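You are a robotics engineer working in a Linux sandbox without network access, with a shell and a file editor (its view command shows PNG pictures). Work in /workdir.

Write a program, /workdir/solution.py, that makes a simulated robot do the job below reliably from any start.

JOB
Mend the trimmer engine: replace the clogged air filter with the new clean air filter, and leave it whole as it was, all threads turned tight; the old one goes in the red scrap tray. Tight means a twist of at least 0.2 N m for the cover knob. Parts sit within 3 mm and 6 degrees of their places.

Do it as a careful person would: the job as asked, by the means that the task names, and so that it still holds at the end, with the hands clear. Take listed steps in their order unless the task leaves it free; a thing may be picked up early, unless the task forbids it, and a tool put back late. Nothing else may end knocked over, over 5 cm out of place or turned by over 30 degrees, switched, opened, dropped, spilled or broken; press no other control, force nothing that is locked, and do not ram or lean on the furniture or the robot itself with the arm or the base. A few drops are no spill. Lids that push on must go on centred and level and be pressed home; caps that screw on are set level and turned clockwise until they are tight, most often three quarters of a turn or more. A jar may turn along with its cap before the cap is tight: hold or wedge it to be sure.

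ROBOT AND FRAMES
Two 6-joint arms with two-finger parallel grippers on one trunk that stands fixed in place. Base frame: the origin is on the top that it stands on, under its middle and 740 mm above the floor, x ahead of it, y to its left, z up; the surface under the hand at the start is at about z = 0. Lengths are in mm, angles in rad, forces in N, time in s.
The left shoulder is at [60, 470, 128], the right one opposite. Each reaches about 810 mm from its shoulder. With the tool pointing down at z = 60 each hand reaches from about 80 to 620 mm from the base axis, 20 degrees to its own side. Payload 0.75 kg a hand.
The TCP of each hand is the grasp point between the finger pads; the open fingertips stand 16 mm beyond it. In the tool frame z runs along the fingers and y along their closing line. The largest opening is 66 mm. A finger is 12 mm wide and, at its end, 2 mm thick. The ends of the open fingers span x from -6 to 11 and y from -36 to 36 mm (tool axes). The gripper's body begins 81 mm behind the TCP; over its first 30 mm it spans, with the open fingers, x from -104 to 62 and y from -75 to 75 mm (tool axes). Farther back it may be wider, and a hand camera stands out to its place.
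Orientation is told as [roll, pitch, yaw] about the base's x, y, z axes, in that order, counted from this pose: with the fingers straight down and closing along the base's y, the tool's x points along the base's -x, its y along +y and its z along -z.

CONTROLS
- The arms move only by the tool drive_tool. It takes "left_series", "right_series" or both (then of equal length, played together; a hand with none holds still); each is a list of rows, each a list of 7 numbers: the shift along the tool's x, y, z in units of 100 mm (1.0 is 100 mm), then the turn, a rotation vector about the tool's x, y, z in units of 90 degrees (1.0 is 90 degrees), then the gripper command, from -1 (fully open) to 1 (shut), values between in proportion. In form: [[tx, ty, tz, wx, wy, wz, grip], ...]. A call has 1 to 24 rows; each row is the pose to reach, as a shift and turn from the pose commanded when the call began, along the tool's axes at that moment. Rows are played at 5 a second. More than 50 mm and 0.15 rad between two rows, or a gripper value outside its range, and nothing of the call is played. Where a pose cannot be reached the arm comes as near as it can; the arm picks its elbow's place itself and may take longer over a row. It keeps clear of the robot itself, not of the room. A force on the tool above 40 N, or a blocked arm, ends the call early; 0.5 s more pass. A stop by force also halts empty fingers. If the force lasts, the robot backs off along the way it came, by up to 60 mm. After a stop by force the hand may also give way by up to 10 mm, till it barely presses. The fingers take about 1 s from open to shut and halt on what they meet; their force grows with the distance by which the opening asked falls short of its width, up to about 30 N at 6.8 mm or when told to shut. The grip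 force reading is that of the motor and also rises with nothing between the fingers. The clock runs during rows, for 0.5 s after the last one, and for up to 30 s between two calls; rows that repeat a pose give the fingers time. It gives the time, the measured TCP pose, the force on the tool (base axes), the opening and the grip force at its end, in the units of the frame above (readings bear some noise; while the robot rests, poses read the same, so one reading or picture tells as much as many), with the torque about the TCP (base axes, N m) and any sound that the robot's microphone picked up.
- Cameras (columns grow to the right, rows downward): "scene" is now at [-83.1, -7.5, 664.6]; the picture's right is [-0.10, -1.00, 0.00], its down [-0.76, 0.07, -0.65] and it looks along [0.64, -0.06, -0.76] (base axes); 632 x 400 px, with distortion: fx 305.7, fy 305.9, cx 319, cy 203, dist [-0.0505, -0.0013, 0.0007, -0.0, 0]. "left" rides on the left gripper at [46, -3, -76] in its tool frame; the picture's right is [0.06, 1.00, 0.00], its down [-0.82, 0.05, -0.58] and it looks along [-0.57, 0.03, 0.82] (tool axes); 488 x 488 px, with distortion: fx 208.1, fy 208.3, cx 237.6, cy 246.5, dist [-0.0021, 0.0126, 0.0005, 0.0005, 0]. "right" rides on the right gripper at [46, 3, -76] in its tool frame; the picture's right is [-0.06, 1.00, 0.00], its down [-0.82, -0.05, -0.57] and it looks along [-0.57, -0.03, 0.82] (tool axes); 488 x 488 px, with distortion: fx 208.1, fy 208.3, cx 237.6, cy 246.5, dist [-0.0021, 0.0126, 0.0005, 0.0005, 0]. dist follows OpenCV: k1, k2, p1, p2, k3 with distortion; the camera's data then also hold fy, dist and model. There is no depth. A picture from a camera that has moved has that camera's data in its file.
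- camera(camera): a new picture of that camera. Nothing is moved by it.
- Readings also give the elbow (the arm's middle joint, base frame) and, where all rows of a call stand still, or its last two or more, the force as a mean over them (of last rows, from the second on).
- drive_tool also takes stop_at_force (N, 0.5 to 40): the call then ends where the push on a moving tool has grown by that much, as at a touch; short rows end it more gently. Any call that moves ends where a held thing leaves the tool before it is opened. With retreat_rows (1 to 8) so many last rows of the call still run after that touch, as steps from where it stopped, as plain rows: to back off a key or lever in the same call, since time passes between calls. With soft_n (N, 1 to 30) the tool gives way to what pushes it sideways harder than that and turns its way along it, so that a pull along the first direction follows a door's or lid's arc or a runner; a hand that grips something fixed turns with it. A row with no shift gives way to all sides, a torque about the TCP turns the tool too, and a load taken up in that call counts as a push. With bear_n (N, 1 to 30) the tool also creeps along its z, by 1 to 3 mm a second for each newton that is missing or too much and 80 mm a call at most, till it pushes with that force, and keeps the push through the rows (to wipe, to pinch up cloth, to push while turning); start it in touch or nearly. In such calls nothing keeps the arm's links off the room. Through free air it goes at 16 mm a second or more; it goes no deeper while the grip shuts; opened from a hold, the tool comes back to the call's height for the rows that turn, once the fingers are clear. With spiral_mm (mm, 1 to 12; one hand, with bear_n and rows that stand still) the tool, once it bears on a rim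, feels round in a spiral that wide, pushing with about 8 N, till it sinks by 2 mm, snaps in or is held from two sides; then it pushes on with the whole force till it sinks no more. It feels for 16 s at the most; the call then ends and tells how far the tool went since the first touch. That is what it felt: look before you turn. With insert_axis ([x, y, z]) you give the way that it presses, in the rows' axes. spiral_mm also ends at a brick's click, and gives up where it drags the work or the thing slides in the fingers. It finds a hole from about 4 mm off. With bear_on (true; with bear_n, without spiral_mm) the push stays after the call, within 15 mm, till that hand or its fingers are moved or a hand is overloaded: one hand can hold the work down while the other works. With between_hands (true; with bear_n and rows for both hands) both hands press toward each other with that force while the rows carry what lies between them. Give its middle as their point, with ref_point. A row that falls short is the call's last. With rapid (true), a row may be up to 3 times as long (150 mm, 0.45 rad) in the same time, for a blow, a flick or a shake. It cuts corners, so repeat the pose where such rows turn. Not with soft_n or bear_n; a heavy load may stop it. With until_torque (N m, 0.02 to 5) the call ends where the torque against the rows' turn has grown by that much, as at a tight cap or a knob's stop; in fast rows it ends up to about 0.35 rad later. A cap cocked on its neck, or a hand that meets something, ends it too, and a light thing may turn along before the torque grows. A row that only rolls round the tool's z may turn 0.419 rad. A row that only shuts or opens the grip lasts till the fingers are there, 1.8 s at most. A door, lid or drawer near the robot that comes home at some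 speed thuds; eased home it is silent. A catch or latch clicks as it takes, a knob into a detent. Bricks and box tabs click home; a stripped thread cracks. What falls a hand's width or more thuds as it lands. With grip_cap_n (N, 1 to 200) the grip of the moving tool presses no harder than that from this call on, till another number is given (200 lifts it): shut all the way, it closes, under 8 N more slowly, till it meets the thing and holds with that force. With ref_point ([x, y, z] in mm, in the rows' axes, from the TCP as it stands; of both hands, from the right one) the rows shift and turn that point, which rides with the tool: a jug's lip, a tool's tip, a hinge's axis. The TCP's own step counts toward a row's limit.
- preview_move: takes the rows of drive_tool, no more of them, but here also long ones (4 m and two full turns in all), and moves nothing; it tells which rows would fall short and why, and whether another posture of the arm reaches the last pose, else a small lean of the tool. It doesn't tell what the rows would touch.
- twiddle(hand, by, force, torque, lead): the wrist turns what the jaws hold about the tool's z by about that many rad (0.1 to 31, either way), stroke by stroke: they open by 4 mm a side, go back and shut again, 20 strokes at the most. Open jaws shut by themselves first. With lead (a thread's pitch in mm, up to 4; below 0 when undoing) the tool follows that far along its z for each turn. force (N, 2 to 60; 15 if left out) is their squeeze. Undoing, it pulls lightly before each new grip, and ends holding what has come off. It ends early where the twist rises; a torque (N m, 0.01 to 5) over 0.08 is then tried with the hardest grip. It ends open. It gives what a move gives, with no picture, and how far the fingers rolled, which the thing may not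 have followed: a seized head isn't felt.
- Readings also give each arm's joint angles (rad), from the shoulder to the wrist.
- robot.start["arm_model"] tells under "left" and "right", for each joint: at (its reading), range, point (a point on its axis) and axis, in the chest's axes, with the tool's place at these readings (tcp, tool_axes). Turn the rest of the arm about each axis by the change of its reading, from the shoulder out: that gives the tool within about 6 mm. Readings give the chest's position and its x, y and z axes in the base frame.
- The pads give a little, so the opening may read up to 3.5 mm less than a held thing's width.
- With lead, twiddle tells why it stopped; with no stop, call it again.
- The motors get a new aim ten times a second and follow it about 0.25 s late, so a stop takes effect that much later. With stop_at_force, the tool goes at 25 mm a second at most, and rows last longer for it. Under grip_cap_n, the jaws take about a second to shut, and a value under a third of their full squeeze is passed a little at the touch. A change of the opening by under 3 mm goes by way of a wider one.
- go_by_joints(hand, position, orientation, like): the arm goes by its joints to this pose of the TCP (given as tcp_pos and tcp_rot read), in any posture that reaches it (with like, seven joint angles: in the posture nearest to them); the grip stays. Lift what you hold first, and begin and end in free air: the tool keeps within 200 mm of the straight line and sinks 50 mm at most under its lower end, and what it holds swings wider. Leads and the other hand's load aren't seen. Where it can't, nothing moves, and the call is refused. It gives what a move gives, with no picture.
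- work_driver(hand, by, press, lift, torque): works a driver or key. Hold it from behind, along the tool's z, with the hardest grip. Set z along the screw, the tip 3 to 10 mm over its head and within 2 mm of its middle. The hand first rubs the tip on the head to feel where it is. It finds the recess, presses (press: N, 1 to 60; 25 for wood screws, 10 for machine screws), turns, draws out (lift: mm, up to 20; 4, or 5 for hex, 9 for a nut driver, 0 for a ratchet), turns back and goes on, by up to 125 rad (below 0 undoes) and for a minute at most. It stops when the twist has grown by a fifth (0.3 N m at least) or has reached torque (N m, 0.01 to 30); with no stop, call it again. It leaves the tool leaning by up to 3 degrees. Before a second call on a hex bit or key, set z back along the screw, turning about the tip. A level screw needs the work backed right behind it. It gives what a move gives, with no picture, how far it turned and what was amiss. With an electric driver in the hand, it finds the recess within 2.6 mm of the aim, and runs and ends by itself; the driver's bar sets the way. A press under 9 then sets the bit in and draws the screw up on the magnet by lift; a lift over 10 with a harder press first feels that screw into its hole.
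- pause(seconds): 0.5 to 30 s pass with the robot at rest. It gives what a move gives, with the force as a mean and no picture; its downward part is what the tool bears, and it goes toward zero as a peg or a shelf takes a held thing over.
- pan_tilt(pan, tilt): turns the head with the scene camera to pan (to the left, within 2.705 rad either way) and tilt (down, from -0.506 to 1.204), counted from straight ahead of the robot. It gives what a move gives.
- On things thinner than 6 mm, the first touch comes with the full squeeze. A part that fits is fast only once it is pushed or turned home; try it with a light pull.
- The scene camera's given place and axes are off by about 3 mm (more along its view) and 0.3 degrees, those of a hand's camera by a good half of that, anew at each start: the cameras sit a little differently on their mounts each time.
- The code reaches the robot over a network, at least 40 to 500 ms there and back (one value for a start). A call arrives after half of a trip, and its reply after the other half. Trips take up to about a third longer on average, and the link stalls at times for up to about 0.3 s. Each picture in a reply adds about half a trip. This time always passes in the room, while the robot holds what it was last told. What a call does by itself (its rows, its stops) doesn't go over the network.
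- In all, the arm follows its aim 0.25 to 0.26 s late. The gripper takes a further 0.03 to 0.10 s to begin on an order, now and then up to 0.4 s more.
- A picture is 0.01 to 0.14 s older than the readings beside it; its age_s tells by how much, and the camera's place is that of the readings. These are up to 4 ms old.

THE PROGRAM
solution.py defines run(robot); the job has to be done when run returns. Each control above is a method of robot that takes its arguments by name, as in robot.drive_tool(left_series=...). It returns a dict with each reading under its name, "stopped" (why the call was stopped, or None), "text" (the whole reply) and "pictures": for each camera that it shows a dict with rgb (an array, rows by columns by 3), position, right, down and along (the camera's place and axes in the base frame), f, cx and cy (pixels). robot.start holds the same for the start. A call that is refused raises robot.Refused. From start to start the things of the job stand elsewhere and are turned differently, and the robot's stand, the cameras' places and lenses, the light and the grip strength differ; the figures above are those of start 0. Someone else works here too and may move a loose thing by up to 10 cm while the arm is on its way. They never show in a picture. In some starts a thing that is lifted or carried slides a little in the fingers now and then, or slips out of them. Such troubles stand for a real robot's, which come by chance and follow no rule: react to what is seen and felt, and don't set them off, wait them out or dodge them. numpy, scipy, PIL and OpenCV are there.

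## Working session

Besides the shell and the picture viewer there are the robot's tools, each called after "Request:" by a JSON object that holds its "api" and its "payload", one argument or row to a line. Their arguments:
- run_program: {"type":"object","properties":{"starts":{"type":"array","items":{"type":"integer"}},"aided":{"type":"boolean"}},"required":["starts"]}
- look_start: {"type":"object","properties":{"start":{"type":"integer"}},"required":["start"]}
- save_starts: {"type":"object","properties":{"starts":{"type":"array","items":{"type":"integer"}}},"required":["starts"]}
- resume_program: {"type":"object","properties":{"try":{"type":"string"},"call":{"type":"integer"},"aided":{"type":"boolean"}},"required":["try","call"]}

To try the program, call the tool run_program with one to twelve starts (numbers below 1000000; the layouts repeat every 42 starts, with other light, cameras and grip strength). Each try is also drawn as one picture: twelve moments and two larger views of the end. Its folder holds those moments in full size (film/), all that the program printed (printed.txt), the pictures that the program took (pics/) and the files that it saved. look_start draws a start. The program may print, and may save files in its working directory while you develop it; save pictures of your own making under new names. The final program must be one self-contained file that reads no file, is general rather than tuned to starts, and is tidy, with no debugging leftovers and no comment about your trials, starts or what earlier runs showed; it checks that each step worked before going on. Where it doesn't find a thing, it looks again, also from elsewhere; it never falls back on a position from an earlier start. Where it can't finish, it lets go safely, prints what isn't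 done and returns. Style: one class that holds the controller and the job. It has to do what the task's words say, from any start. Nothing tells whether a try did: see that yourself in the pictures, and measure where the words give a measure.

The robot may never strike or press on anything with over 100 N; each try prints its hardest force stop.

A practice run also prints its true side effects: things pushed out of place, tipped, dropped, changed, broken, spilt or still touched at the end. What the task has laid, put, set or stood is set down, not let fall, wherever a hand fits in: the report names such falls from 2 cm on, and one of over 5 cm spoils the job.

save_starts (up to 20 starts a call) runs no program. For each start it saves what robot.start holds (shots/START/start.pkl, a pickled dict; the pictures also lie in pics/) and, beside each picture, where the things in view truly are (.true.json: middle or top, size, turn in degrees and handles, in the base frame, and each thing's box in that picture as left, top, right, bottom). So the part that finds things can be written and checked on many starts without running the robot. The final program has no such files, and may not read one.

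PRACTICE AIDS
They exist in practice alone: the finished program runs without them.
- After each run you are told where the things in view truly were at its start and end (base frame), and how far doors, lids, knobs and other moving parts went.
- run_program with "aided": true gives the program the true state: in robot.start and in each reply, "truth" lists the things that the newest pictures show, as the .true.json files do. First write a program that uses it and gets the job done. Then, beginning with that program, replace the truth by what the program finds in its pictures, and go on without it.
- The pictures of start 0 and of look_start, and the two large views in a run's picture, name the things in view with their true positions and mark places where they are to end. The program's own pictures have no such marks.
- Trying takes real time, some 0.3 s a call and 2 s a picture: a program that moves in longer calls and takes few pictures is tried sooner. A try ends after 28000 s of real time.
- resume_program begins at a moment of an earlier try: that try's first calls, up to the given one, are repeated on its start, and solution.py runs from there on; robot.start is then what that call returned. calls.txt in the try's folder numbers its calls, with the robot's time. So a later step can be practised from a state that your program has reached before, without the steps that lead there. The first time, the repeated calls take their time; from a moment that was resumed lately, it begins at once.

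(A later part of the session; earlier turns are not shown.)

```bash
cd /workdir; cat src/b_vision.py src/c_arm.py
```

```text
# Pictures

Fit = namedtuple("Fit", "frame support count information")


def camera_pose(picture):
    axes = np.array([picture["right"], picture["down"], picture["along"]], float).T
    return pose(Rotation.from_matrix(axes).as_matrix(), picture["position"])


def project(picture, points):
    """The pixels of points that are given in the camera's frame."""
    depth = np.maximum(points[..., 2], 1.0)
    x, y = points[..., 0] / depth, points[..., 1] / depth
    k1, k2, p1, p2, k3 = picture["dist"]
    r2 = np.minimum(x * x + y * y, 3.0)
    gain = 1 + r2 * (k1 + r2 * (k2 + r2 * k3))
    u = x * gain + 2 * p1 * x * y + p2 * (r2 + 2 * x * x)
    v = y * gain + p1 * (r2 + 2 * y * y) + 2 * p2 * x * y
    return np.stack([picture["cx"] + picture["f"] * u, picture["cy"] + picture["fy"] * v], -1)


def shadow(picture, frame, boxes, margin=0.0):
    """A mask of the pixels that boxes cover; frame is their pose in the camera's."""
    mask = np.zeros(picture["rgb"].shape[:2], np.uint8)
    for low, high in boxes:
        corners = carry(frame, lattice(low - margin, high + margin, 60))
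        corners = corners[corners[:, 2] > 10]
        if len(corners) > 2:
            cv2.fillConvexPoly(mask, cv2.convexHull(project(picture, corners).astype(np.int32)), 1)
    return mask


def finger_mask(picture, mount, opening):
    """A mask of what a hand's camera sees of the hand itself."""
    mask = np.zeros(picture["rgb"].shape[:2], np.uint8)
    mask[-26:] = 1
    for side in (-1, 1):
        y = side * (opening / 2 + np.array([-1.5, -2, 20]))
        front, back, beside = project(picture, carry(inverse(mount), np.c_[(10, -3, 10), y, (17, 17, 17)]))
        out = (beside - front) / np.linalg.norm(beside - front)
        down = side * np.array([-out[1], out[0]])
        corners = [front, back, back + 300 * down + 75 * out, back + 300 * down + 400 * out,
                   front + 55 * down + 400 * out]
        cv2.fillPoly(mask, [np.int32(corners)], 1)
    return mask


def outline(edges, eye):
    """Where edges lie as seen from this eye: their points, their tangents, and which of them show."""
    points, a, b, radius, kind = edges[:, :3], edges[:, 3:6], edges[:, 6:9], edges[:, 9:10], edges[:, 10]
    tangent = np.cross(a, b)
    view = eye - points
    view -= tangent * np.sum(view * tangent, 1, keepdims=True)
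    distance = np.linalg.norm(view, axis=1, keepdims=True)
    view /= distance
    normal = np.cross(tangent, view)
    normal *= np.where(np.sum(normal * (a + b), 1, keepdims=True) < 0, -1, 1)
    sine = np.minimum(radius / distance, 0.9)
    normal = normal * np.sqrt(1 - sine ** 2) + view * sine
    facing_a, facing_b = np.sum(view * a, 1), np.sum(view * b, 1)
    shows = (np.sum(normal * a, 1) >= 0) & (np.sum(normal * b, 1) >= 0)
    shows |= (kind == CREASE) & (np.minimum(facing_a, facing_b) > 0.12)
    return points + radius * normal, tangent, np.where(kind >= MARK, facing_a > 0.1, shows)


def hidden(points, eye, solids):
    """Which points lie behind one of these boxes."""
    way = eye - points
    way = np.where(np.abs(way) < 1e-9, 1e-9, way)
    a, b = (solids[:, None, 0] + 0.05 - points) / way, (solids[:, None, 1] - 0.05 - points) / way
    enter, leave = np.minimum(a, b).max(2), np.maximum(a, b).min(2)
    return ((enter < leave) & (leave > 1e-3) & (enter < 1)).any(0)


def sight(picture, model, frame, mask=None):
    """The visible edge samples of a shape: their kinds, points, pixels and normals in the picture."""
    eye = inverse(frame)[:3, 3]
    points, tangent, shows = outline(model.edges, eye)
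    seen = carry(frame, points)
    pixels = project(picture, seen)
    height, width = picture["rgb"].shape[:2]
    index = np.flatnonzero(shows & (seen[:, 2] > 20) & (pixels > 3).all(1) & (pixels < (width - 4, height - 4)).all(1))
    if mask is not None:
        index = index[mask[pixels[index, 1].astype(int), pixels[index, 0].astype(int)] == 0]
    index = index[~hidden(points[index], eye, model.solids)]
    along = project(picture, carry(frame, points[index] + 0.5 * tangent[index])) - pixels[index]
    length = np.linalg.norm(along, axis=1, keepdims=True) + 1e-9
    keep = length[:, 0] * seen[index, 2] > 0.12 * picture["f"]
    index = index[keep]
    return model.edges[index, 10], points[index], pixels[index], (along[:, ::-1] * (-1, 1) / length)[keep]


def pixel_slopes(picture, frame, points):
    """How the pixels of these points move with each element of a twist of the frame."""
    moves = np.concatenate([np.eye(3)[:, None] + 0 * points, np.cross(np.eye(3)[:, None], points) / 100])
    slopes = project(picture, carry(frame, points + 0.1 * moves)) - project(picture, carry(frame, points))
    return slopes * np.repeat([10, 1000], 3)[:, None, None]


def steps_across(image, kinds, pixels, normals, reach):
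    """Offsets and strengths of the four clearest colour steps, or bright crests, along each normal."""
    span = np.arange(-reach - 1, reach + 1.01, 0.5)
    profile = 0
    for shift in (-1.5, 0, 1.5):
        at = ((pixels + shift * normals[:, ::-1] * (-1, 1))[:, None] + span[:, None] * normals[:, None])
        profile = profile + cv2.remap(image, at.astype(np.float32), None, cv2.INTER_CUBIC,
                                      borderMode=cv2.BORDER_REPLICATE) / 3
    light = np.pad(profile.mean(2), ((0, 0), (2, 2)), "edge")
    crest = 1.5 * np.maximum(light[:, 3:-3] - (light[:, :-6] + light[:, 6:]) / 2, 0)
    signal = np.where(kinds[:, None] == CREST, crest, np.linalg.norm(profile[:, 2:] - profile[:, :-2], axis=2))
    before, here, after = signal[:, :-2], signal[:, 1:-1], signal[:, 2:]
    strongest = cv2.dilate(signal, np.ones((1, 11), np.uint8))[:, 1:-1]
    peaks = np.where((here >= before) & (here > after) & (here > 0.5 * strongest), here, 0)
    offsets = span[2:-2] + 0.25 * (before - after) / np.minimum(before - 2 * here + after, -1e-6)
    best = np.argsort(-peaks, 1)[:, :4]
    return np.take_along_axis(offsets, best, 1), np.take_along_axis(peaks, best, 1)


def fit_edges(picture, model, prior, spread, mask=None, start=np.zeros(6), widths=(3, 2, 1.3, 0.9, 0.7)):
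    """Lays a shape's edges onto the picture.

    prior is its expected pose in the camera's frame and spread the covariance of a twist from
    there. The fit's support is the share of the edge samples that found their edge.
    """
    image, stiffness, twist = picture["rgb"].astype(np.float32), np.linalg.inv(spread), start
    for width in widths:
        kinds, points, pixels, normals = sight(picture, model, prior @ nudge(twist), mask)
        if len(points) < 10:
            return Fit(prior, 0.0, 0, np.zeros((6, 6)))
        offsets, strengths = steps_across(image, kinds, pixels, normals, int(2 * width + 2))
        slopes = np.sum(pixel_slopes(picture, prior @ nudge(twist), points) * normals, 2).T
        clear = strengths ** 2 / (strengths ** 2 + 10.0 ** 2)
        change = np.zeros(6)
        for _ in range(4):
            weights = clear * np.exp(-(offsets - (slopes @ change)[:, None]) ** 2 / (2 * width ** 2))
            weights /= (weights.sum(1, keepdims=True) + 0.15) * (2 * width) ** 2
            information = slopes.T @ (slopes * weights.sum(1)[:, None])
            change = np.linalg.solve(information + stiffness, slopes.T @ (weights * offsets).sum(1) - stiffness @ twist)
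        twist = twist + change
    support = (clear * np.exp(-(offsets - (slopes @ change)[:, None]) ** 2 / 2)).max(1).mean()
    return Fit(prior @ nudge(twist), support, len(points), information)


def grain(picture, blur, mask=None):
    """The run of the edges near each pixel, as a complex number at twice their normal's angle."""
    image = cv2.GaussianBlur(picture["rgb"].astype(np.float32), (0, 0), 0.7)
    gx, gy = cv2.Sobel(image, -1, 1, 0, scale=0.25), cv2.Sobel(image, -1, 0, 1, scale=0.25)
    xx, yy, xy = (gx * gx).sum(2), (gy * gy).sum(2), (gx * gy).sum(2)
    field = np.dstack([xx - yy, 2 * xy]) / (xx + yy + 14.0 ** 2)[..., None]
    if mask is not None:
        field[mask > 0] = 0
    field = cv2.GaussianBlur(field, (0, 0), blur)
    field = field[..., 0] + 1j * field[..., 1]
    field /= np.abs(field) + 1.0 / blur
    field[[0, -1]] = field[:, [0, -1]] = 0
    return field


def agreement(picture, field, model, frame, twists):
    """How well a shape's edges run with the picture's, for small twists from a pose."""
    _, points, pixels, normals = sight(picture, model, frame)
    if len(points) < 10:
        return np.zeros(len(twists))
    pick = np.linspace(0, len(points) - 1, min(200, len(points))).astype(int)
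    slopes = pixel_slopes(picture, frame, points[pick]).reshape(6, -1)
    at = (twists @ slopes + pixels[pick].ravel() + 0.5).astype(np.int32)
    columns, rows = at[:, 0::2].clip(0, field.shape[1] - 1), at[:, 1::2].clip(0, field.shape[0] - 1)
    return (field[rows, columns] @ (normals[pick, 0] - 1j * normals[pick, 1]) ** 2).real / (len(pick) + 10)


def track(picture, model, prior, spread, mask=None):
    """Like fit_edges, for a pose that may be many pixels off."""
    chance, root = np.random.default_rng(0), np.linalg.cholesky(spread)
    draws = 1.3 * chance.normal(size=(3000, 6))
    for blur, scatter in ((5, 0.5), (3, 0.3), (2, 0.15), (1.5, 0)):
        scores = agreement(picture, grain(picture, blur, mask), model, prior, draws @ root.T)
        draws = np.repeat(draws[np.argsort(0.002 * (draws ** 2).sum(1) - scores)[:50]], 40, 0)
        draws += scatter * chance.normal(size=draws.shape)
    starts = [np.zeros(6), *draws[:1200:400] @ root.T]
    fits = [fit_edges(picture, model, prior, spread, mask, start) for start in starts]
    return max(fits, key=lambda fit: fit.support - 0.002 * strain(prior, fit.frame, spread))


def match(picture, part, prior, spread, mask):
    """Like track, for a part whose lobes or pleats may lie in several ways."""
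    rough = twist_of(inverse(prior) @ track(picture, part.shape, prior, spread, mask).frame)
    fits = [fit_edges(picture, guise, prior, spread, mask, rough + np.r_[shift * EY, 0, 0, 0], (1.5, 1, 0.7))
            for guise, shift in part.guises]
    return max(fits, key=lambda fit: fit.support - 0.002 * strain(prior, fit.frame, spread))


def strain(prior, frame, spread):
    """The squared distance of a pose from the expected one, in standard deviations."""
    twist = twist_of(inverse(prior) @ frame)
    return twist @ np.linalg.solve(spread, twist)


def scan(picture, camera, model, centre, extent, yaws, mask=None, keep=4):
    """The likeliest upright poses of a shape with its origin in a level rectangle."""
    field, to_camera, found = grain(picture, 2.0, mask), inverse(camera), []
    counts = np.ceil(np.divide(extent, carry(to_camera, centre)[2].clip(200) / 10)).astype(int)
    tile = np.divide(extent, counts)
    for i, j in product(*[np.arange(1 - count, count, 2) for count in counts]):
        middle = centre + np.r_[tile * (i, j), 0]
        step = 3.5 * carry(to_camera, middle)[2] / picture["f"]
        if step > 0.8:
            shifts = lattice((*-tile, 0), (*tile, 0), step)
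            for yaw in yaws:
                twists = np.c_[shifts @ turn(yaw * EZ), 0 * shifts]
                scores = agreement(picture, field, model, to_camera @ upright(*middle, yaw), twists)
                found.append((scores.max(), upright(*middle + shifts[np.argmax(scores)], yaw)))
    chosen = []
    for _, frame in sorted(found, key=lambda item: -item[0]):
        if len(chosen) < keep and all(np.linalg.norm(frame[:3, 3] - other[:3, 3]) > 10 for other in chosen):
            chosen.append(frame)
    return chosen


def spot_fits(picture, camera, model, centre, extent, yaws, mask=None, keep=4):
    """The fits of a shape at the likeliest of its upright poses, best first."""
    spread = variances(12, 12, 3, 0.006, 0.006, 0.15)
    fits = [fit_edges(picture, model, inverse(camera) @ frame, spread, mask)
            for frame in scan(picture, camera, model, np.array(centre, float), extent, yaws, mask, keep)]
    return sorted(fits, key=lambda fit: -fit.support)


def colours(picture, frame, points, mask=None):
    """The colours at points of a frame that is given in the camera's, and which of them are in sight."""
    seen = carry(frame, points)
    at = project(picture, seen).astype(np.float32).reshape(len(points), -1, 2)
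    clear = np.ones(picture["rgb"].shape[:2], np.uint8) if mask is None else 1 - mask
    known = (cv2.remap(clear, at, None, cv2.INTER_NEAREST) > 0).reshape(seen.shape[:-1]) & (seen[..., 2] > 30)
    return cv2.remap(picture["rgb"], at, None, cv2.INTER_LINEAR).reshape(seen.shape).astype(np.float32), known


def tint(picture, frame, half, mask=None):
    """The middling shares of red, green and blue on a level rectangle round a frame's origin."""
    values, known = colours(picture, frame, lattice((-half[0], -half[1], 0), (*half, 0), max(half) / 8), mask)
    if not known.any():
        return np.ones(3) / 3
    return np.median((values[known] + 3) / (values[known] + 3).sum(1, keepdims=True), 0)


def filter_places(picture, camera, mask):
    """Places that look like the clean filter from afar, a dark dot on a pale block: (score, pose), best first."""
    xs, ys = np.arange(60, 620, 1.5), np.arange(-520, 520, 1.5)
    points = np.stack(np.meshgrid(xs, ys, [24.0], indexing="ij"), -1)[:, :, 0]
    view, known = colours(picture, inverse(camera), points, mask)
    light, colour = cv2.GaussianBlur(np.log(view.mean(2) + 10), (0, 0), 2.3), cv2.GaussianBlur(view, (0, 0), 6)
    around = [np.roll(light, (round(10 * np.cos(a)), round(10 * np.sin(a))), (0, 1)) for a in np.arange(8) * np.pi / 4]
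    dot = np.where(known & (np.ptp(colour, axis=2) < 0.33 * (colour.max(2) + 10)), np.sort(around, 0)[1] - light, 0)
    peaks = np.argwhere((dot == cv2.dilate(dot, np.ones((13, 13)))) & (dot > 0.08))
    field, shifts, places = grain(picture, 1.3, mask), lattice((-3, -3, 0), (3, 3, 0), 3), []
    for i, j in peaks[np.argsort(-dot[tuple(peaks.T)])][:80]:
        frames = [inverse(camera) @ upright(xs[i], ys[j], 24, yaw) for yaw in np.arange(16) * np.pi / 16]
        scores = [agreement(picture, field, FAR_FILTER, frame, np.c_[shifts, 0 * shifts]).max() for frame in frames]
        fit = fit_edges(picture, FAR_FILTER, frames[np.argmax(scores)], variances(3, 3, 2, 0.01, 0.01, 0.1), mask,
                        widths=(1.5, 1, 0.7))
        places.append((max(scores) + fit.support / 2, camera @ fit.frame))
    return sorted(places, key=lambda place: -place[0])


# Arms

JOINTS = [0, 1, 3, 4, 5, 6]
STICKING = np.array([2.5, 10.5, 8.8, 4.4, 5.3, 4.2]) / 1000
DOWN = pose(np.diag([-1.0, 1.0, -1.0]))
WRIST, SPAN, REACH, SWIVEL = 200.0, 605.8, 600.0, 2.7
Chain = namedtuple("Chain", "zero points axes tool")


def chain_of(model, chest):
    axes = np.array(model["axis"])[JOINTS]
    tool = pose(Rotation.from_matrix(np.transpose(model["tool_axes"])).as_matrix(), np.add(model["tcp"], chest))
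    return Chain(np.array(model["at"])[JOINTS], np.array(model["point"])[JOINTS] + chest,
                 axes / np.linalg.norm(axes, axis=1, keepdims=True), tool)


def forward(chain, angles):
    """The tool's pose at these joint angles, and the twist of each joint in the base frame."""
    frame, points, axes = np.eye(4), [], []
    for point, axis, angle in zip(chain.points, chain.axes, angles - chain.zero):
        points.append(carry(frame, point))
        axes.append(frame[:3, :3] @ axis)
        rotation = turn(angle * axis)
        frame = frame @ pose(rotation, point - rotation @ point)
    return frame @ chain.tool, np.hstack([np.cross(points, axes), axes]).T


def solve(chain, goal, angles):
    """The joint angles near the given ones that bring the tool to a pose."""
    weights = np.repeat([1.0, 200.0], 3)
    for _ in range(12):
        tool, twists = forward(chain, angles)
        error = weights * twist_of(inverse(tool) @ goal)
        if np.abs(error).max() < 0.01:
            break
        slopes = weights[:, None] * (twist_map(inverse(tool)) @ twists)
        angles = angles + np.linalg.solve(slopes.T @ slopes + 25 * np.eye(6), slopes.T @ error).clip(-0.3, 0.3)
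    return angles


def wrist_of(tools, shoulder):
    return tools[..., :3, 3] - WRIST * tools[..., :3, 2] - shoulder


def swivel_of(tools, shoulder):
    """About how far the last joint is turned from the middle of its range."""
    wrist = wrist_of(tools, shoulder)
    return wrapped(heading(tools @ DOWN) - np.arctan2(wrist[..., 1], wrist[..., 0]))


def forearm_of(wrist):
    """The direction from the elbow to a wrist that is given from the shoulder."""
    level = np.linalg.norm(wrist[:, :2], axis=1, keepdims=True)
    slope = np.arctan2(wrist[:, 2:], level) - np.arccos(np.minimum(np.hypot(level, wrist[:, 2:]) / SPAN, 1))
    return np.c_[np.cos(slope) * wrist[:, :2] / level, np.sin(slope)]


def overbent(tools, shoulder):
    """Which tool poses bend the wrist too far, or too little to steer it."""
    bend = np.arccos(np.sum(forearm_of(wrist_of(tools, shoulder)) * tools[:, :3, 2], 1))
    return (bend > 2.1) | (bend < 0.3)


def within_reach(tools, shoulder, lift):
    """Which tool poses the arm reaches, also when they are raised by lift."""
    lifted = upright(z=lift) @ tools
    return ((np.linalg.norm(wrist_of(lifted, shoulder), axis=1) < REACH) & ~overbent(lifted, shoulder)
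            & ~overbent(tools, shoulder) & (np.abs(swivel_of(tools, shoulder)) <= SWIVEL))


def raised(tools, height, shoulder):
    """Tool poses lifted by a height, and drawn in toward the shoulder where they are out of reach."""
    tools = upright(z=height) @ tools
    wrist, out = wrist_of(tools, shoulder), tools[..., :2, 3] - shoulder[:2]
    out /= np.linalg.norm(out, axis=-1, keepdims=True)
    ahead = np.sum(wrist[..., :2] * out, -1)
    excess = ahead - np.sqrt(np.maximum(REACH ** 2 - np.sum(wrist ** 2, -1) + ahead ** 2, 0))
    tools[..., :2, 3] -= np.maximum(excess, 0)[..., None] * out
    return tools


def gaps(points, obstacles):
    """For each set of points, its distance from the nearest of the obstacles: (frame, boxes)."""
    nearest = np.full(len(points), np.inf)
    for frame, boxes in obstacles:
        local = carry(inverse(frame), points).astype(np.float32)
        for low, high in boxes.astype(np.float32):
            outside = np.maximum(np.maximum(low - local, local - high), 0)
            nearest = np.minimum(nearest, np.einsum("ijk,ijk->ij", outside, outside).min(1))
    return np.sqrt(nearest)


def clearance(tools, shoulder, obstacles, body=HAND):
    """How far the hand and the forearm keep from the obstacles at each of the tool's poses."""
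    wrist = wrist_of(tools, shoulder)
    forearm = shoulder + wrist[:, None] - np.arange(0, 301, 30)[:, None] * forearm_of(wrist)[:, None]
    hand = body @ tools[:, :3, :3].transpose(0, 2, 1) + tools[:, None, :3, 3]
    return np.minimum(gaps(hand, obstacles), gaps(forearm, obstacles) - 40)


def straight(start, goal, step, angle=0.1):
    """Poses along the straight way from start to goal, without start."""
    twist = twist_of(inverse(start) @ goal)
    count = int(max(np.linalg.norm(twist[:3]) / step, np.linalg.norm(twist[3:]) / angle)) + 1
    return [start @ nudge(twist * (i + 1) / count) for i in range(count)]


def route(start, goal, shoulder, cruise, erect):
    """Poses that rise from start to a cruising height, swing round the shoulder and sink to goal.

    With erect, the tool swings without its lean.
    """
    corners, tools = [], []
    for tool, floor, lean in ((start, 0, 1), (start, cruise, 1 - erect), (goal, cruise, 1 - erect), (goal, 0, 1)):
        (x, y), level = tool[:2, 3] - shoulder[:2], tool @ DOWN
        tilt = lean * twist_of(upright(yaw=-heading(level)) @ level)[3:5]
        bearing = np.arctan2(y, x)
        corners.append(np.r_[bearing, np.hypot(x, y), max(tool[2, 3], floor),
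                             bearing + wrapped(heading(level) - bearing), tilt])
    for a, b in zip(corners, corners[1:]):
        length = np.linalg.norm((b - a)[:3] * (max(a[1], b[1]), 1, 1))
        count = int(np.ceil(max(length / 30, np.linalg.norm((b - a)[3:]) / 0.12)))
        for bearing, radius, height, yaw, roll, pitch in np.linspace(a, b, count + 1)[1:]:
            x, y = shoulder[:2] + radius * np.array([np.cos(bearing), np.sin(bearing)])
            tools.append(upright(x, y, height, yaw) @ pose(turn((roll, pitch, 0))) @ DOWN)
    return raised(np.array(tools or [goal]), 0, shoulder)


def grasp(part, lean=0.0):
    """The tool's pose in a part's frame when it grips it, leaning about the line on which the fingers close."""
    over = pose(turn(lean * EX), (0, 0, part.hold - 12 + 5 * abs(lean))) @ upright(z=12, yaw=np.pi / 2)
    return over @ DOWN


def bulk_of(part):
    return np.array([((-part.half[0], -part.half[1], -part.height), (*part.half, 0))], float)
```

```bash
cd /workdir; sed -n 1,380p src/d_job.py
```

```text
# The job

SIDES = ("left", "right")
SLOTS = {"left": slice(0, 9), "right": slice(9, 18),
         **{name: slice(18 + 4 * i, 22 + 4 * i) for i, name in enumerate(["engine", "tray", *PARTS])}}
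LEANS = (0.0, 0.2, -0.2, 0.35, -0.35, 0.5, -0.5)
LOOKOUTS = (("right", (380, -60)), ("left", (380, 120)), ("left", (330, 330)), ("right", (330, -280)),
            ("left", (140, 150)), ("right", (140, -150)))
OPEN = 66.0
TRAY_FLOOR = 4.0


class Mechanic:
    """Drives the robot through the job.

    The state holds each arm's joint offsets and shift, and the place and yaw of each thing that
    stands on the table. A part's owner is the table, the engine, a hand, or None while it is
    lost; within holds its pose in the engine's or the tool's frame. A step that fails raises
    RuntimeError.
    """

    def __init__(self, robot):
        self.robot, self.readings = robot, robot.start
        self.chain = {side: chain_of(robot.start["arm_model"][side], robot.start["chest position"]) for side in SIDES}
        self.shoulder = {side: self.chain[side].points[1] for side in SIDES}
        self.angles = {side: self.read_angles(side) for side in SIDES}
        self.slack = {side: np.zeros(6) for side in SIDES}
        self.opening = {side: OPEN for side in SIDES}
        self.resting = {side: False for side in SIDES}
        self.mount, self.scenery = {}, []
        self.state = np.zeros(42)
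        self.spread = variances(*2 * [0.02, 0.02, 0.02, 0.06, 0.05, 0.06, 2, 2, 2], *24 * [1])
        self.owner = {"knob": "engine", "cover": "engine", "old": "engine", "new": None}
        self.within = {name: upright(z=part.seat) for name, part in PARTS.items()}

    # Where things are

    def read_angles(self, side):
        tool = pose(Rotation.from_euler("xyz", self.readings[side + "_tcp_rot"]).as_matrix(),
                    self.readings[side + "_tcp_pos"]) @ DOWN
        return solve(self.chain[side], tool, np.array(self.readings[side + "_joint angles"])[JOINTS])

    def frame(self, name):
        """The best estimate of the pose of a tool or a thing."""
        if self.owner.get(name) in ("engine", *SIDES):
            return self.frame(self.owner[name]) @ self.within[name]
        values = self.state[SLOTS[name]]
        if name in SIDES:
            return upright(*values[6:]) @ forward(self.chain[name], self.angles[name] + values[:6])[0]
        return upright(*values)

    def suppose(self, name, frame, level=6.0, height=1.5, yaw=0.05):
        """Starts the estimate of a thing that stands on the table afresh."""
        slot = SLOTS[name]
        self.state[slot] = *frame[:3, 3], heading(frame)
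        self.spread[slot] = self.spread[:, slot] = 0
        self.spread[slot, slot] = variances(level, level, height, yaw)
        if name in PARTS:
            self.owner[name] = "table"

    def doubt(self, name, level, yaw):
        """Allows for a thing having been shifted."""
        self.spread[SLOTS[name], SLOTS[name]] += variances(level, level, 0, yaw)

    def hand_over(self, name, owner):
        self.within[name] = inverse(self.frame(owner)) @ self.frame(name)
        self.owner[name] = owner

    def held(self, side):
        return next((name for name in PARTS if self.owner[name] == side), None)

    def engine_model(self):
        """The engine with the parts that are on it; only the cover lends it edges."""
        stack = [name for name in PARTS if self.owner[name] == "engine"]
        shapes = [Shape(PARTS[name].shape.edges[:None if name == "cover" else 0], PARTS[name].shape.solids)
                  for name in stack]
        return assembly([ENGINE, *shapes], [np.eye(4), *[self.within[name] for name in stack]])

    def obstacles(self, *without):
        things = [(np.eye(4), ROBOT_BULK), *self.scenery]
        things += [(self.frame(name), bulk) for name, bulk in (("engine", ENGINE_BULK), ("tray", TRAY_BULK))
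                   if name not in without]
        return things + [(self.frame(name), bulk_of(part)) for name, part in PARTS.items()
                         if self.owner[name] in ("table", "engine") and not {name, self.owner[name]} & set(without)]

    # Moving

    def call(self, control, **arguments):
        reply = getattr(self.robot, control)(**arguments)
        if "left_tcp_pos" in reply:
            self.readings = reply
            for side in SIDES:
                angles = self.read_angles(side)
                change, joints = angles - self.angles[side], np.arange(6) + SLOTS[side].start
                self.spread[joints, joints] += 0.003 ** 2 * np.minimum(np.abs(change), 1.5)
                self.angles[side], self.slack[side] = angles, self.slack[side] - change
        return reply

    def play(self, side, twists, loaded=False, **options):
        """Plays twists from the commanded pose, and tells whether the call was stopped.

        The slack is how far each joint's command leads its reading. Unless the hand is loaded,
        that is no more than the joint's friction makes it.
        """
        grip = 1 - 2 * self.opening[side] / OPEN
        rows = [[float(value) for value in (*twist[:3] / 100, *twist[3:] / (np.pi / 2), grip)] for twist in twists]
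        stopped = self.call("drive_tool", **{side + "_series": rows}, **options)["stopped"]
        if stopped:
            self.slack[side] = np.zeros(6)
        elif not loaded:
            self.slack[side] = self.slack[side].clip(-1.2 * STICKING, 1.2 * STICKING)
        name = self.held(side)
        if name and self.opening[side] == 0 and not self.grips(side, name):
            self.lose(name)
            raise RuntimeError(f"the {PARTS[name].label} has left the fingers")
        return bool(stopped)

    def drive(self, side, tools, **options):
        """Takes the tool through poses, leading each joint by its friction; tells whether it was stopped."""
        chain, (offsets, shift) = self.chain[side], np.split(self.state[SLOTS[side]], [6])
        angles = anchor = self.angles[side]
        slack, path = self.slack[side], [(forward(chain, angles + self.slack[side])[0], None)]
        for tool in tools:
            angles = solve(chain, upright(*-shift) @ tool, angles + offsets) - offsets
            way = np.sign(angles - anchor) * (np.abs(angles - anchor) > 0.0007)
            anchor = np.where(way != 0, angles, anchor)
            slack = np.where((way != 0) & (way * slack < 0.5 * STICKING), 0.8 * way * STICKING, slack)
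            path += [(step, angles + slack) for step in straight(path[-1][0], forward(chain, angles + slack)[0], 45, 0.14)]
        self.resting[side] = False
        for first in range(0, len(path) - 1, 20):
            (start, _), *rows = path[first:first + 21]
            self.slack[side] = rows[-1][1] - self.angles[side]
            if self.play(side, [twist_of(inverse(start) @ step) for step, _ in rows], **options):
                return True
        return False

    def move(self, side, goal, step=20.0, **options):
        return self.drive(side, straight(self.frame(side), goal, step), **options)

    def rise(self, side, height, step=10.0, **options):
        return self.move(side, raised(self.frame(side), height, self.shoulder[side]), step, **options)

    def swing(self, side, goal):
        """Goes to a pose in free air, by the route that keeps best clear of things."""
        name, body, shoulder = self.held(side), HAND, self.shoulder[side]
        if name:
            body = np.vstack([body, carry(self.within[name], lattice(*bulk_of(PARTS[name])[0]))])
        obstacles = self.obstacles() if self.scenery else []
        routes = [route(self.frame(side), goal, shoulder, cruise, erect)
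                  for cruise in (0, 90, 140, 200, 250, 280) for erect in (0, 1)]
        costs = [np.sum(20 + np.maximum(40 - clearance(tools, shoulder, obstacles, body), 0) ** 2
                        + 300 * overbent(tools, shoulder)) for tools in routes]
        if self.drive(side, routes[np.argmin(costs)]):
            raise RuntimeError(f"the {side} arm was stopped on its way")

    def rest(self, side):
        if not self.resting[side]:
            self.swing(side, upright(260, 0.9 * self.shoulder[side][1], 310) @ DOWN)
            self.resting[side] = True

    def travel(self, side, goal):
        """Swings to a pose once the other arm is out of the way."""
        self.rest(SIDES[1 - SIDES.index(side)])
        self.swing(side, goal)

    def fingers(self, side, opening, squeeze=None):
        self.opening[side] = opening
        self.play(side, [np.zeros(6)], loaded=opening == 0, **({"grip_cap_n": squeeze} if squeeze else {}))

    def grips(self, side, name):
        return abs(self.readings[side + "_width"] - PARTS[name].width) < 5

    def lose(self, name):
        self.suppose(name, self.frame(name))
        self.owner[name] = None

    # Seeing

    def calibrate(self, side):
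        """Finds how a hand's camera sits, from the fingers in its pictures."""
        fits = []
        for reply in (self.robot.start, None):
            readings = reply or self.readings
            picture = (reply or self.call("camera", camera=side))["pictures"][side]
            tool = pose(Rotation.from_euler("xyz", readings[side + "_tcp_rot"]).as_matrix(), readings[side + "_tcp_pos"])
            prior = inverse(camera_pose(picture)) @ tool @ DOWN
            fits += [fit_edges(picture, fingers_shape(readings[side + "_width"]), prior,
                               variances(3, 3, 3, 0.003, 0.003, 0.003), None, np.r_[depth * prior[2, :3], 0, 0, 0],
                               (4, 3, 2, 1.3, 0.8)) for depth in range(-6, 7, 3)]
        self.mount[side] = inverse(max(fits, key=lambda fit: fit.support).frame)

    def snap(self, side):
        """A picture from a hand's camera, with the mask of its fingers."""
        picture = self.call("camera", camera=side)["pictures"][side]
        return picture, finger_mask(picture, self.mount[side], self.readings[side + "_width"])

    def expect(self, side, name):
        """A standing thing's pose in a hand's camera, how that moves with the state, and its spread."""
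        tool, thing = self.frame(side), self.frame(name)
        twists = forward(self.chain[side], self.angles[side] + self.state[SLOTS[side]][:6])[1]
        slopes = np.zeros((6, len(self.state)))
        slopes[:, SLOTS[side]] = -twist_map(inverse(thing)) @ np.c_[twists, np.eye(6)[:, :3]]
        slopes[:, SLOTS[name]] = np.c_[np.vstack([thing[:3, :3].T, np.zeros((3, 3))]), np.eye(6)[5]]
        shake = twist_map(inverse(thing) @ tool)
        noise = shake @ variances(0.3, 0.3, 0.3, 0.002, 0.002, 0.002) @ shake.T
        noise += variances(0.15, 0.15, 0.15, *{"engine": 3 * [0.001], "knob": (0.02, 0.02, 0.1)}.get(name, 3 * [0.008]))
        return inverse(tool @ self.mount[side]) @ thing, slopes, slopes @ self.spread @ slopes.T + noise

    def observe(self, side, name, picture, mask):
        """Corrects the state by a standing thing in a hand's picture, and tells whether it was there."""
        prior, _, spread = self.expect(side, name)
        if name in PARTS:
            fit = match(picture, PARTS[name], prior, spread, mask)
        else:
            fit = track(picture, self.engine_model() if name == "engine" else TRAY, prior, spread, mask)
        self.trace(side, name, picture, mask, prior, spread, fit)
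        if fit.support < (0.55 if name in PARTS else 0.45) or fit.count < 35 or strain(prior, fit.frame, spread) > 60:
            return False
        before = self.state.copy()
        for _ in range(3):
            prior, slopes, spread = self.expect(side, name)
            stiffness = np.linalg.inv(spread)
            gain = self.spread @ slopes.T @ stiffness
            self.state = before + gain @ (twist_of(inverse(prior) @ fit.frame) + slopes @ (self.state - before))
        self.spread -= gain @ (spread - np.linalg.inv(fit.information + stiffness)) @ gain.T
        self.spread = (self.spread + self.spread.T) / 2
        return True

    def inspect(self, side, name, picture, mask, spread):
        """Measures how a part sits in the hand or on the engine, and tells whether it was there."""
        camera = self.frame(side) @ self.mount[side]
        prior = inverse(camera) @ self.frame(name)
        fit = match(picture, PARTS[name], prior, spread, mask)
        self.trace(side, name, picture, mask, prior, spread, fit)
        if fit.support < 0.5 or fit.count < 20:
            return False
        self.within[name] = inverse(self.frame(self.owner[name])) @ camera @ fit.frame
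        return True

    def trace(self, *_):
        pass

    def look(self, side, *names):
        """Looks at what the hand holds, the engine and the named things; gives those that were seen."""
        picture, mask = self.snap(side)
        seen, held = set(), self.held(side)
        if held:
            if any(self.inspect(side, held, picture, mask, variances(*3 * [size], *3 * [size / 30])) for size in (1.5, 5)):
                seen.add(held)
            mask = mask | shadow(picture, inverse(self.mount[side]) @ self.within[held], bulk_of(PARTS[held]), 1.5)
        for name in dict.fromkeys(("engine", *names)):
            if self.owner.get(name) == "engine":
                if "engine" in seen and self.inspect(side, name, picture, mask, variances(1, 1, 3, 0.03, 0.03, 0.08)):
                    seen.add(name)
            elif self.observe(side, name, picture, mask):
                seen.add(name)
        return seen

    def overview(self, pan=0.0, tilt=1.0):
        """A picture of the table with the arms out of the way, and the camera's pose."""
        for side in SIDES:
            self.rest(side)
            if side not in self.mount:
                self.calibrate(side)
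        self.call("pan_tilt", pan=pan, tilt=tilt)
        picture = self.call("camera", camera="scene")["pictures"]["scene"]
        return picture, camera_pose(picture)

    def survey(self):
        """Finds the engine, the trays and the leaflet."""
        for pan, tilt in ((0, 1.0), (0.25, 1.15), (-0.25, 0.9)):
            picture, camera = self.overview(pan, tilt)
            model = self.engine_model()
            engines = spot_fits(picture, camera, Shape(model.edges[::2], model.solids), (280, 0, SEAT), (200, 280),
                                np.arange(36) * np.pi / 18)
            mask = shadow(picture, engines[0].frame, model.solids, 3)
            trays = [fit for fit in spot_fits(picture, camera, TRAY, (300, 0, 0), (220, 480), np.arange(12) * np.pi / 24,
                                              mask, 10) if fit.support > 0.55]
            tints = [tint(picture, fit.frame, (60, 60), mask) for fit in trays]
            red = [fit for fit, shares in zip(trays, tints) if shares[0] > 0.39 and shares[0] > 1.25 * shares[1]]
            if engines[0].support > 0.6 and red:
                break
        else:
            raise RuntimeError("the engine or the red tray isn't to be seen")
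        for name, fit, height in (("engine", engines[0], SEAT), ("tray", red[0], 0)):
            frame = camera @ fit.frame
            self.suppose(name, upright(*frame[:2, 3], height, heading(frame)), height=1.0)
        blue = [fit for fit, shares in zip(trays, tints) if shares[2] > shares[0]]
        leaflets = spot_fits(picture, camera, LEAFLET, (450, 0, 0), (150, 500), np.radians(np.arange(-125, -54, 5)), mask)
        self.scenery = [(camera @ fits[0].frame, bulk) for fits, bulk in ((leaflets, LEAFLET_BULK), (blue, TRAY_BULK)) if fits]

    def known_mask(self, picture, camera, *without):
        """A mask of the pixels that known things cover, other than the trays."""
        shadows = [shadow(picture, inverse(camera) @ frame, bulk) for frame, bulk in self.obstacles(*without)
                   if bulk is not TRAY_BULK]
        return np.max(shadows, 0)

    def floor(self, frame):
        """The height of what lies under a place: a tray's floor or the table."""
        inside = [np.abs((inverse(tray) @ frame)[:2, 3]).max() < 66 for tray, bulk in self.obstacles() if bulk is TRAY_BULK]
        return TRAY_FLOOR * any(inside)

    def visit(self, name, frame):
        """Looks closely at a place where a part may lie, and tells whether it does."""
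        part = PARTS[name]
        frame = upright(*frame[:2, 3], self.floor(frame) + part.height, heading(frame))
        side = self.nearest(frame[:3, 3])
        self.travel(side, self.lookout(side, frame[:3, 3], 130))
        self.suppose(name, frame, 8, 1.5, 0.15)
        if name not in self.look(side, name):
            self.owner[name] = None
        return self.owner[name] is not None

    def nearest(self, point):
        return min(SIDES, key=lambda side: np.linalg.norm(point - self.shoulder[side]))

    def lookout(self, side, point, height):
        """A pose of the tool, at least so high and clear of things, from which its camera sees a point."""
        shoulder = self.shoulder[side]
        bearing = np.arctan2(*(point - shoulder)[1::-1])
        tool = upright(*point[:2], 0, bearing) @ upright(x=-20) @ DOWN
        tools = np.array([raised(tool, z, shoulder) for z in np.linspace(height, 280, 6)])
        return tools[np.argmax(np.minimum(clearance(tools, shoulder, self.obstacles()), 50))]

    def view(self, side, point, height):
        """A picture of the table round a point from a hand's camera, that camera's pose, and the fingers' mask."""
        self.travel(side, self.lookout(side, np.r_[point, 0], height))
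        picture, mask = self.snap(side)
        self.observe(side, "engine", picture, mask)
        return picture, self.frame(side) @ self.mount[side], mask

    def search(self, name):
        """Looks for a part: where it was last, then all over the table from above and from each hand."""
        part, last = PARTS[name], self.frame(name)
        views = [lambda: (*self.overview(), 0)] + [lambda side=side, point=point: self.view(side, point, 260)
                                                   for side, point in LOOKOUTS]
        if last[2, 3] > 0:
            views.insert(0, lambda: self.view(self.nearest(last[:3, 3]), last[:2, 3], 200))
        for view in views:
            picture, camera, mask = view()
            mask = mask | self.known_mask(picture, camera)
            if name == "new":
                places = filter_places(picture, camera, mask)
            else:
                yaws = heading(last) + (np.arange(-9, 9) * np.pi / 18 if name != "knob" else np.zeros(1))
                model = FAR_FILTER if name == "old" else part.shape
                places = [(fit.support, camera @ fit.frame)
                          for fit in spot_fits(picture, camera, model, (300, 0, part.height), (260, 440), yaws, mask)]
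            print("   places", [(round(score, 2), frame[:2, 3].round()) for score, frame in places[:4]])
            if any(score > 0.5 and self.visit(name, frame) for score, frame in places[:2]):
                return
        raise RuntimeError(f"the {part.label} isn't to be seen")

    # Planning

    def rooms(self, name, ways, frames):
        """For each way to hold a part and each pose of it, how well the hand fits there; below 0 it doesn't."""
        obstacles = [(frame, bulk) for frame, bulk in self.obstacles(name) if bulk is not TRAY_BULK]
        body, lift, heights = HAND, 40, (0, 60, 120, 170, 220)
        if np.linalg.norm((inverse(self.frame("engine")) @ frames[0])[:2, 3]) < 10:
            body, lift, heights = PALM, STUD + PARTS[name].height - PARTS[name].seat + 8, (0, 60)
        scores = np.full((len(ways), len(frames)), -1.0)
        for row, (side, hold) in zip(scores, ways):
            tools, shoulder = frames @ hold, self.shoulder[side]
            index = np.flatnonzero(within_reach(tools, shoulder, lift))
            row[index] = 40
            for height in heights:
                if len(index):
                    room = clearance(raised(tools[index], height, shoulder), shoulder, obstacles, body)
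                    row[index] = np.minimum(row[index], room - 4)
                    index = index[row[index] > 0]
            row *= (1 - 1.4 * np.hypot(*hold[:2, 2])) * (1 - 0.02 * swivel_of(tools, shoulder) ** 2)
        return scores

    def free_spots(self, name, near):
        """Poses of a part on the bare table, at those places of a grid that pass a test."""
        part = PARTS[name]
        points = lattice((70, -370, 5), (490, 370, 5), 20)
```

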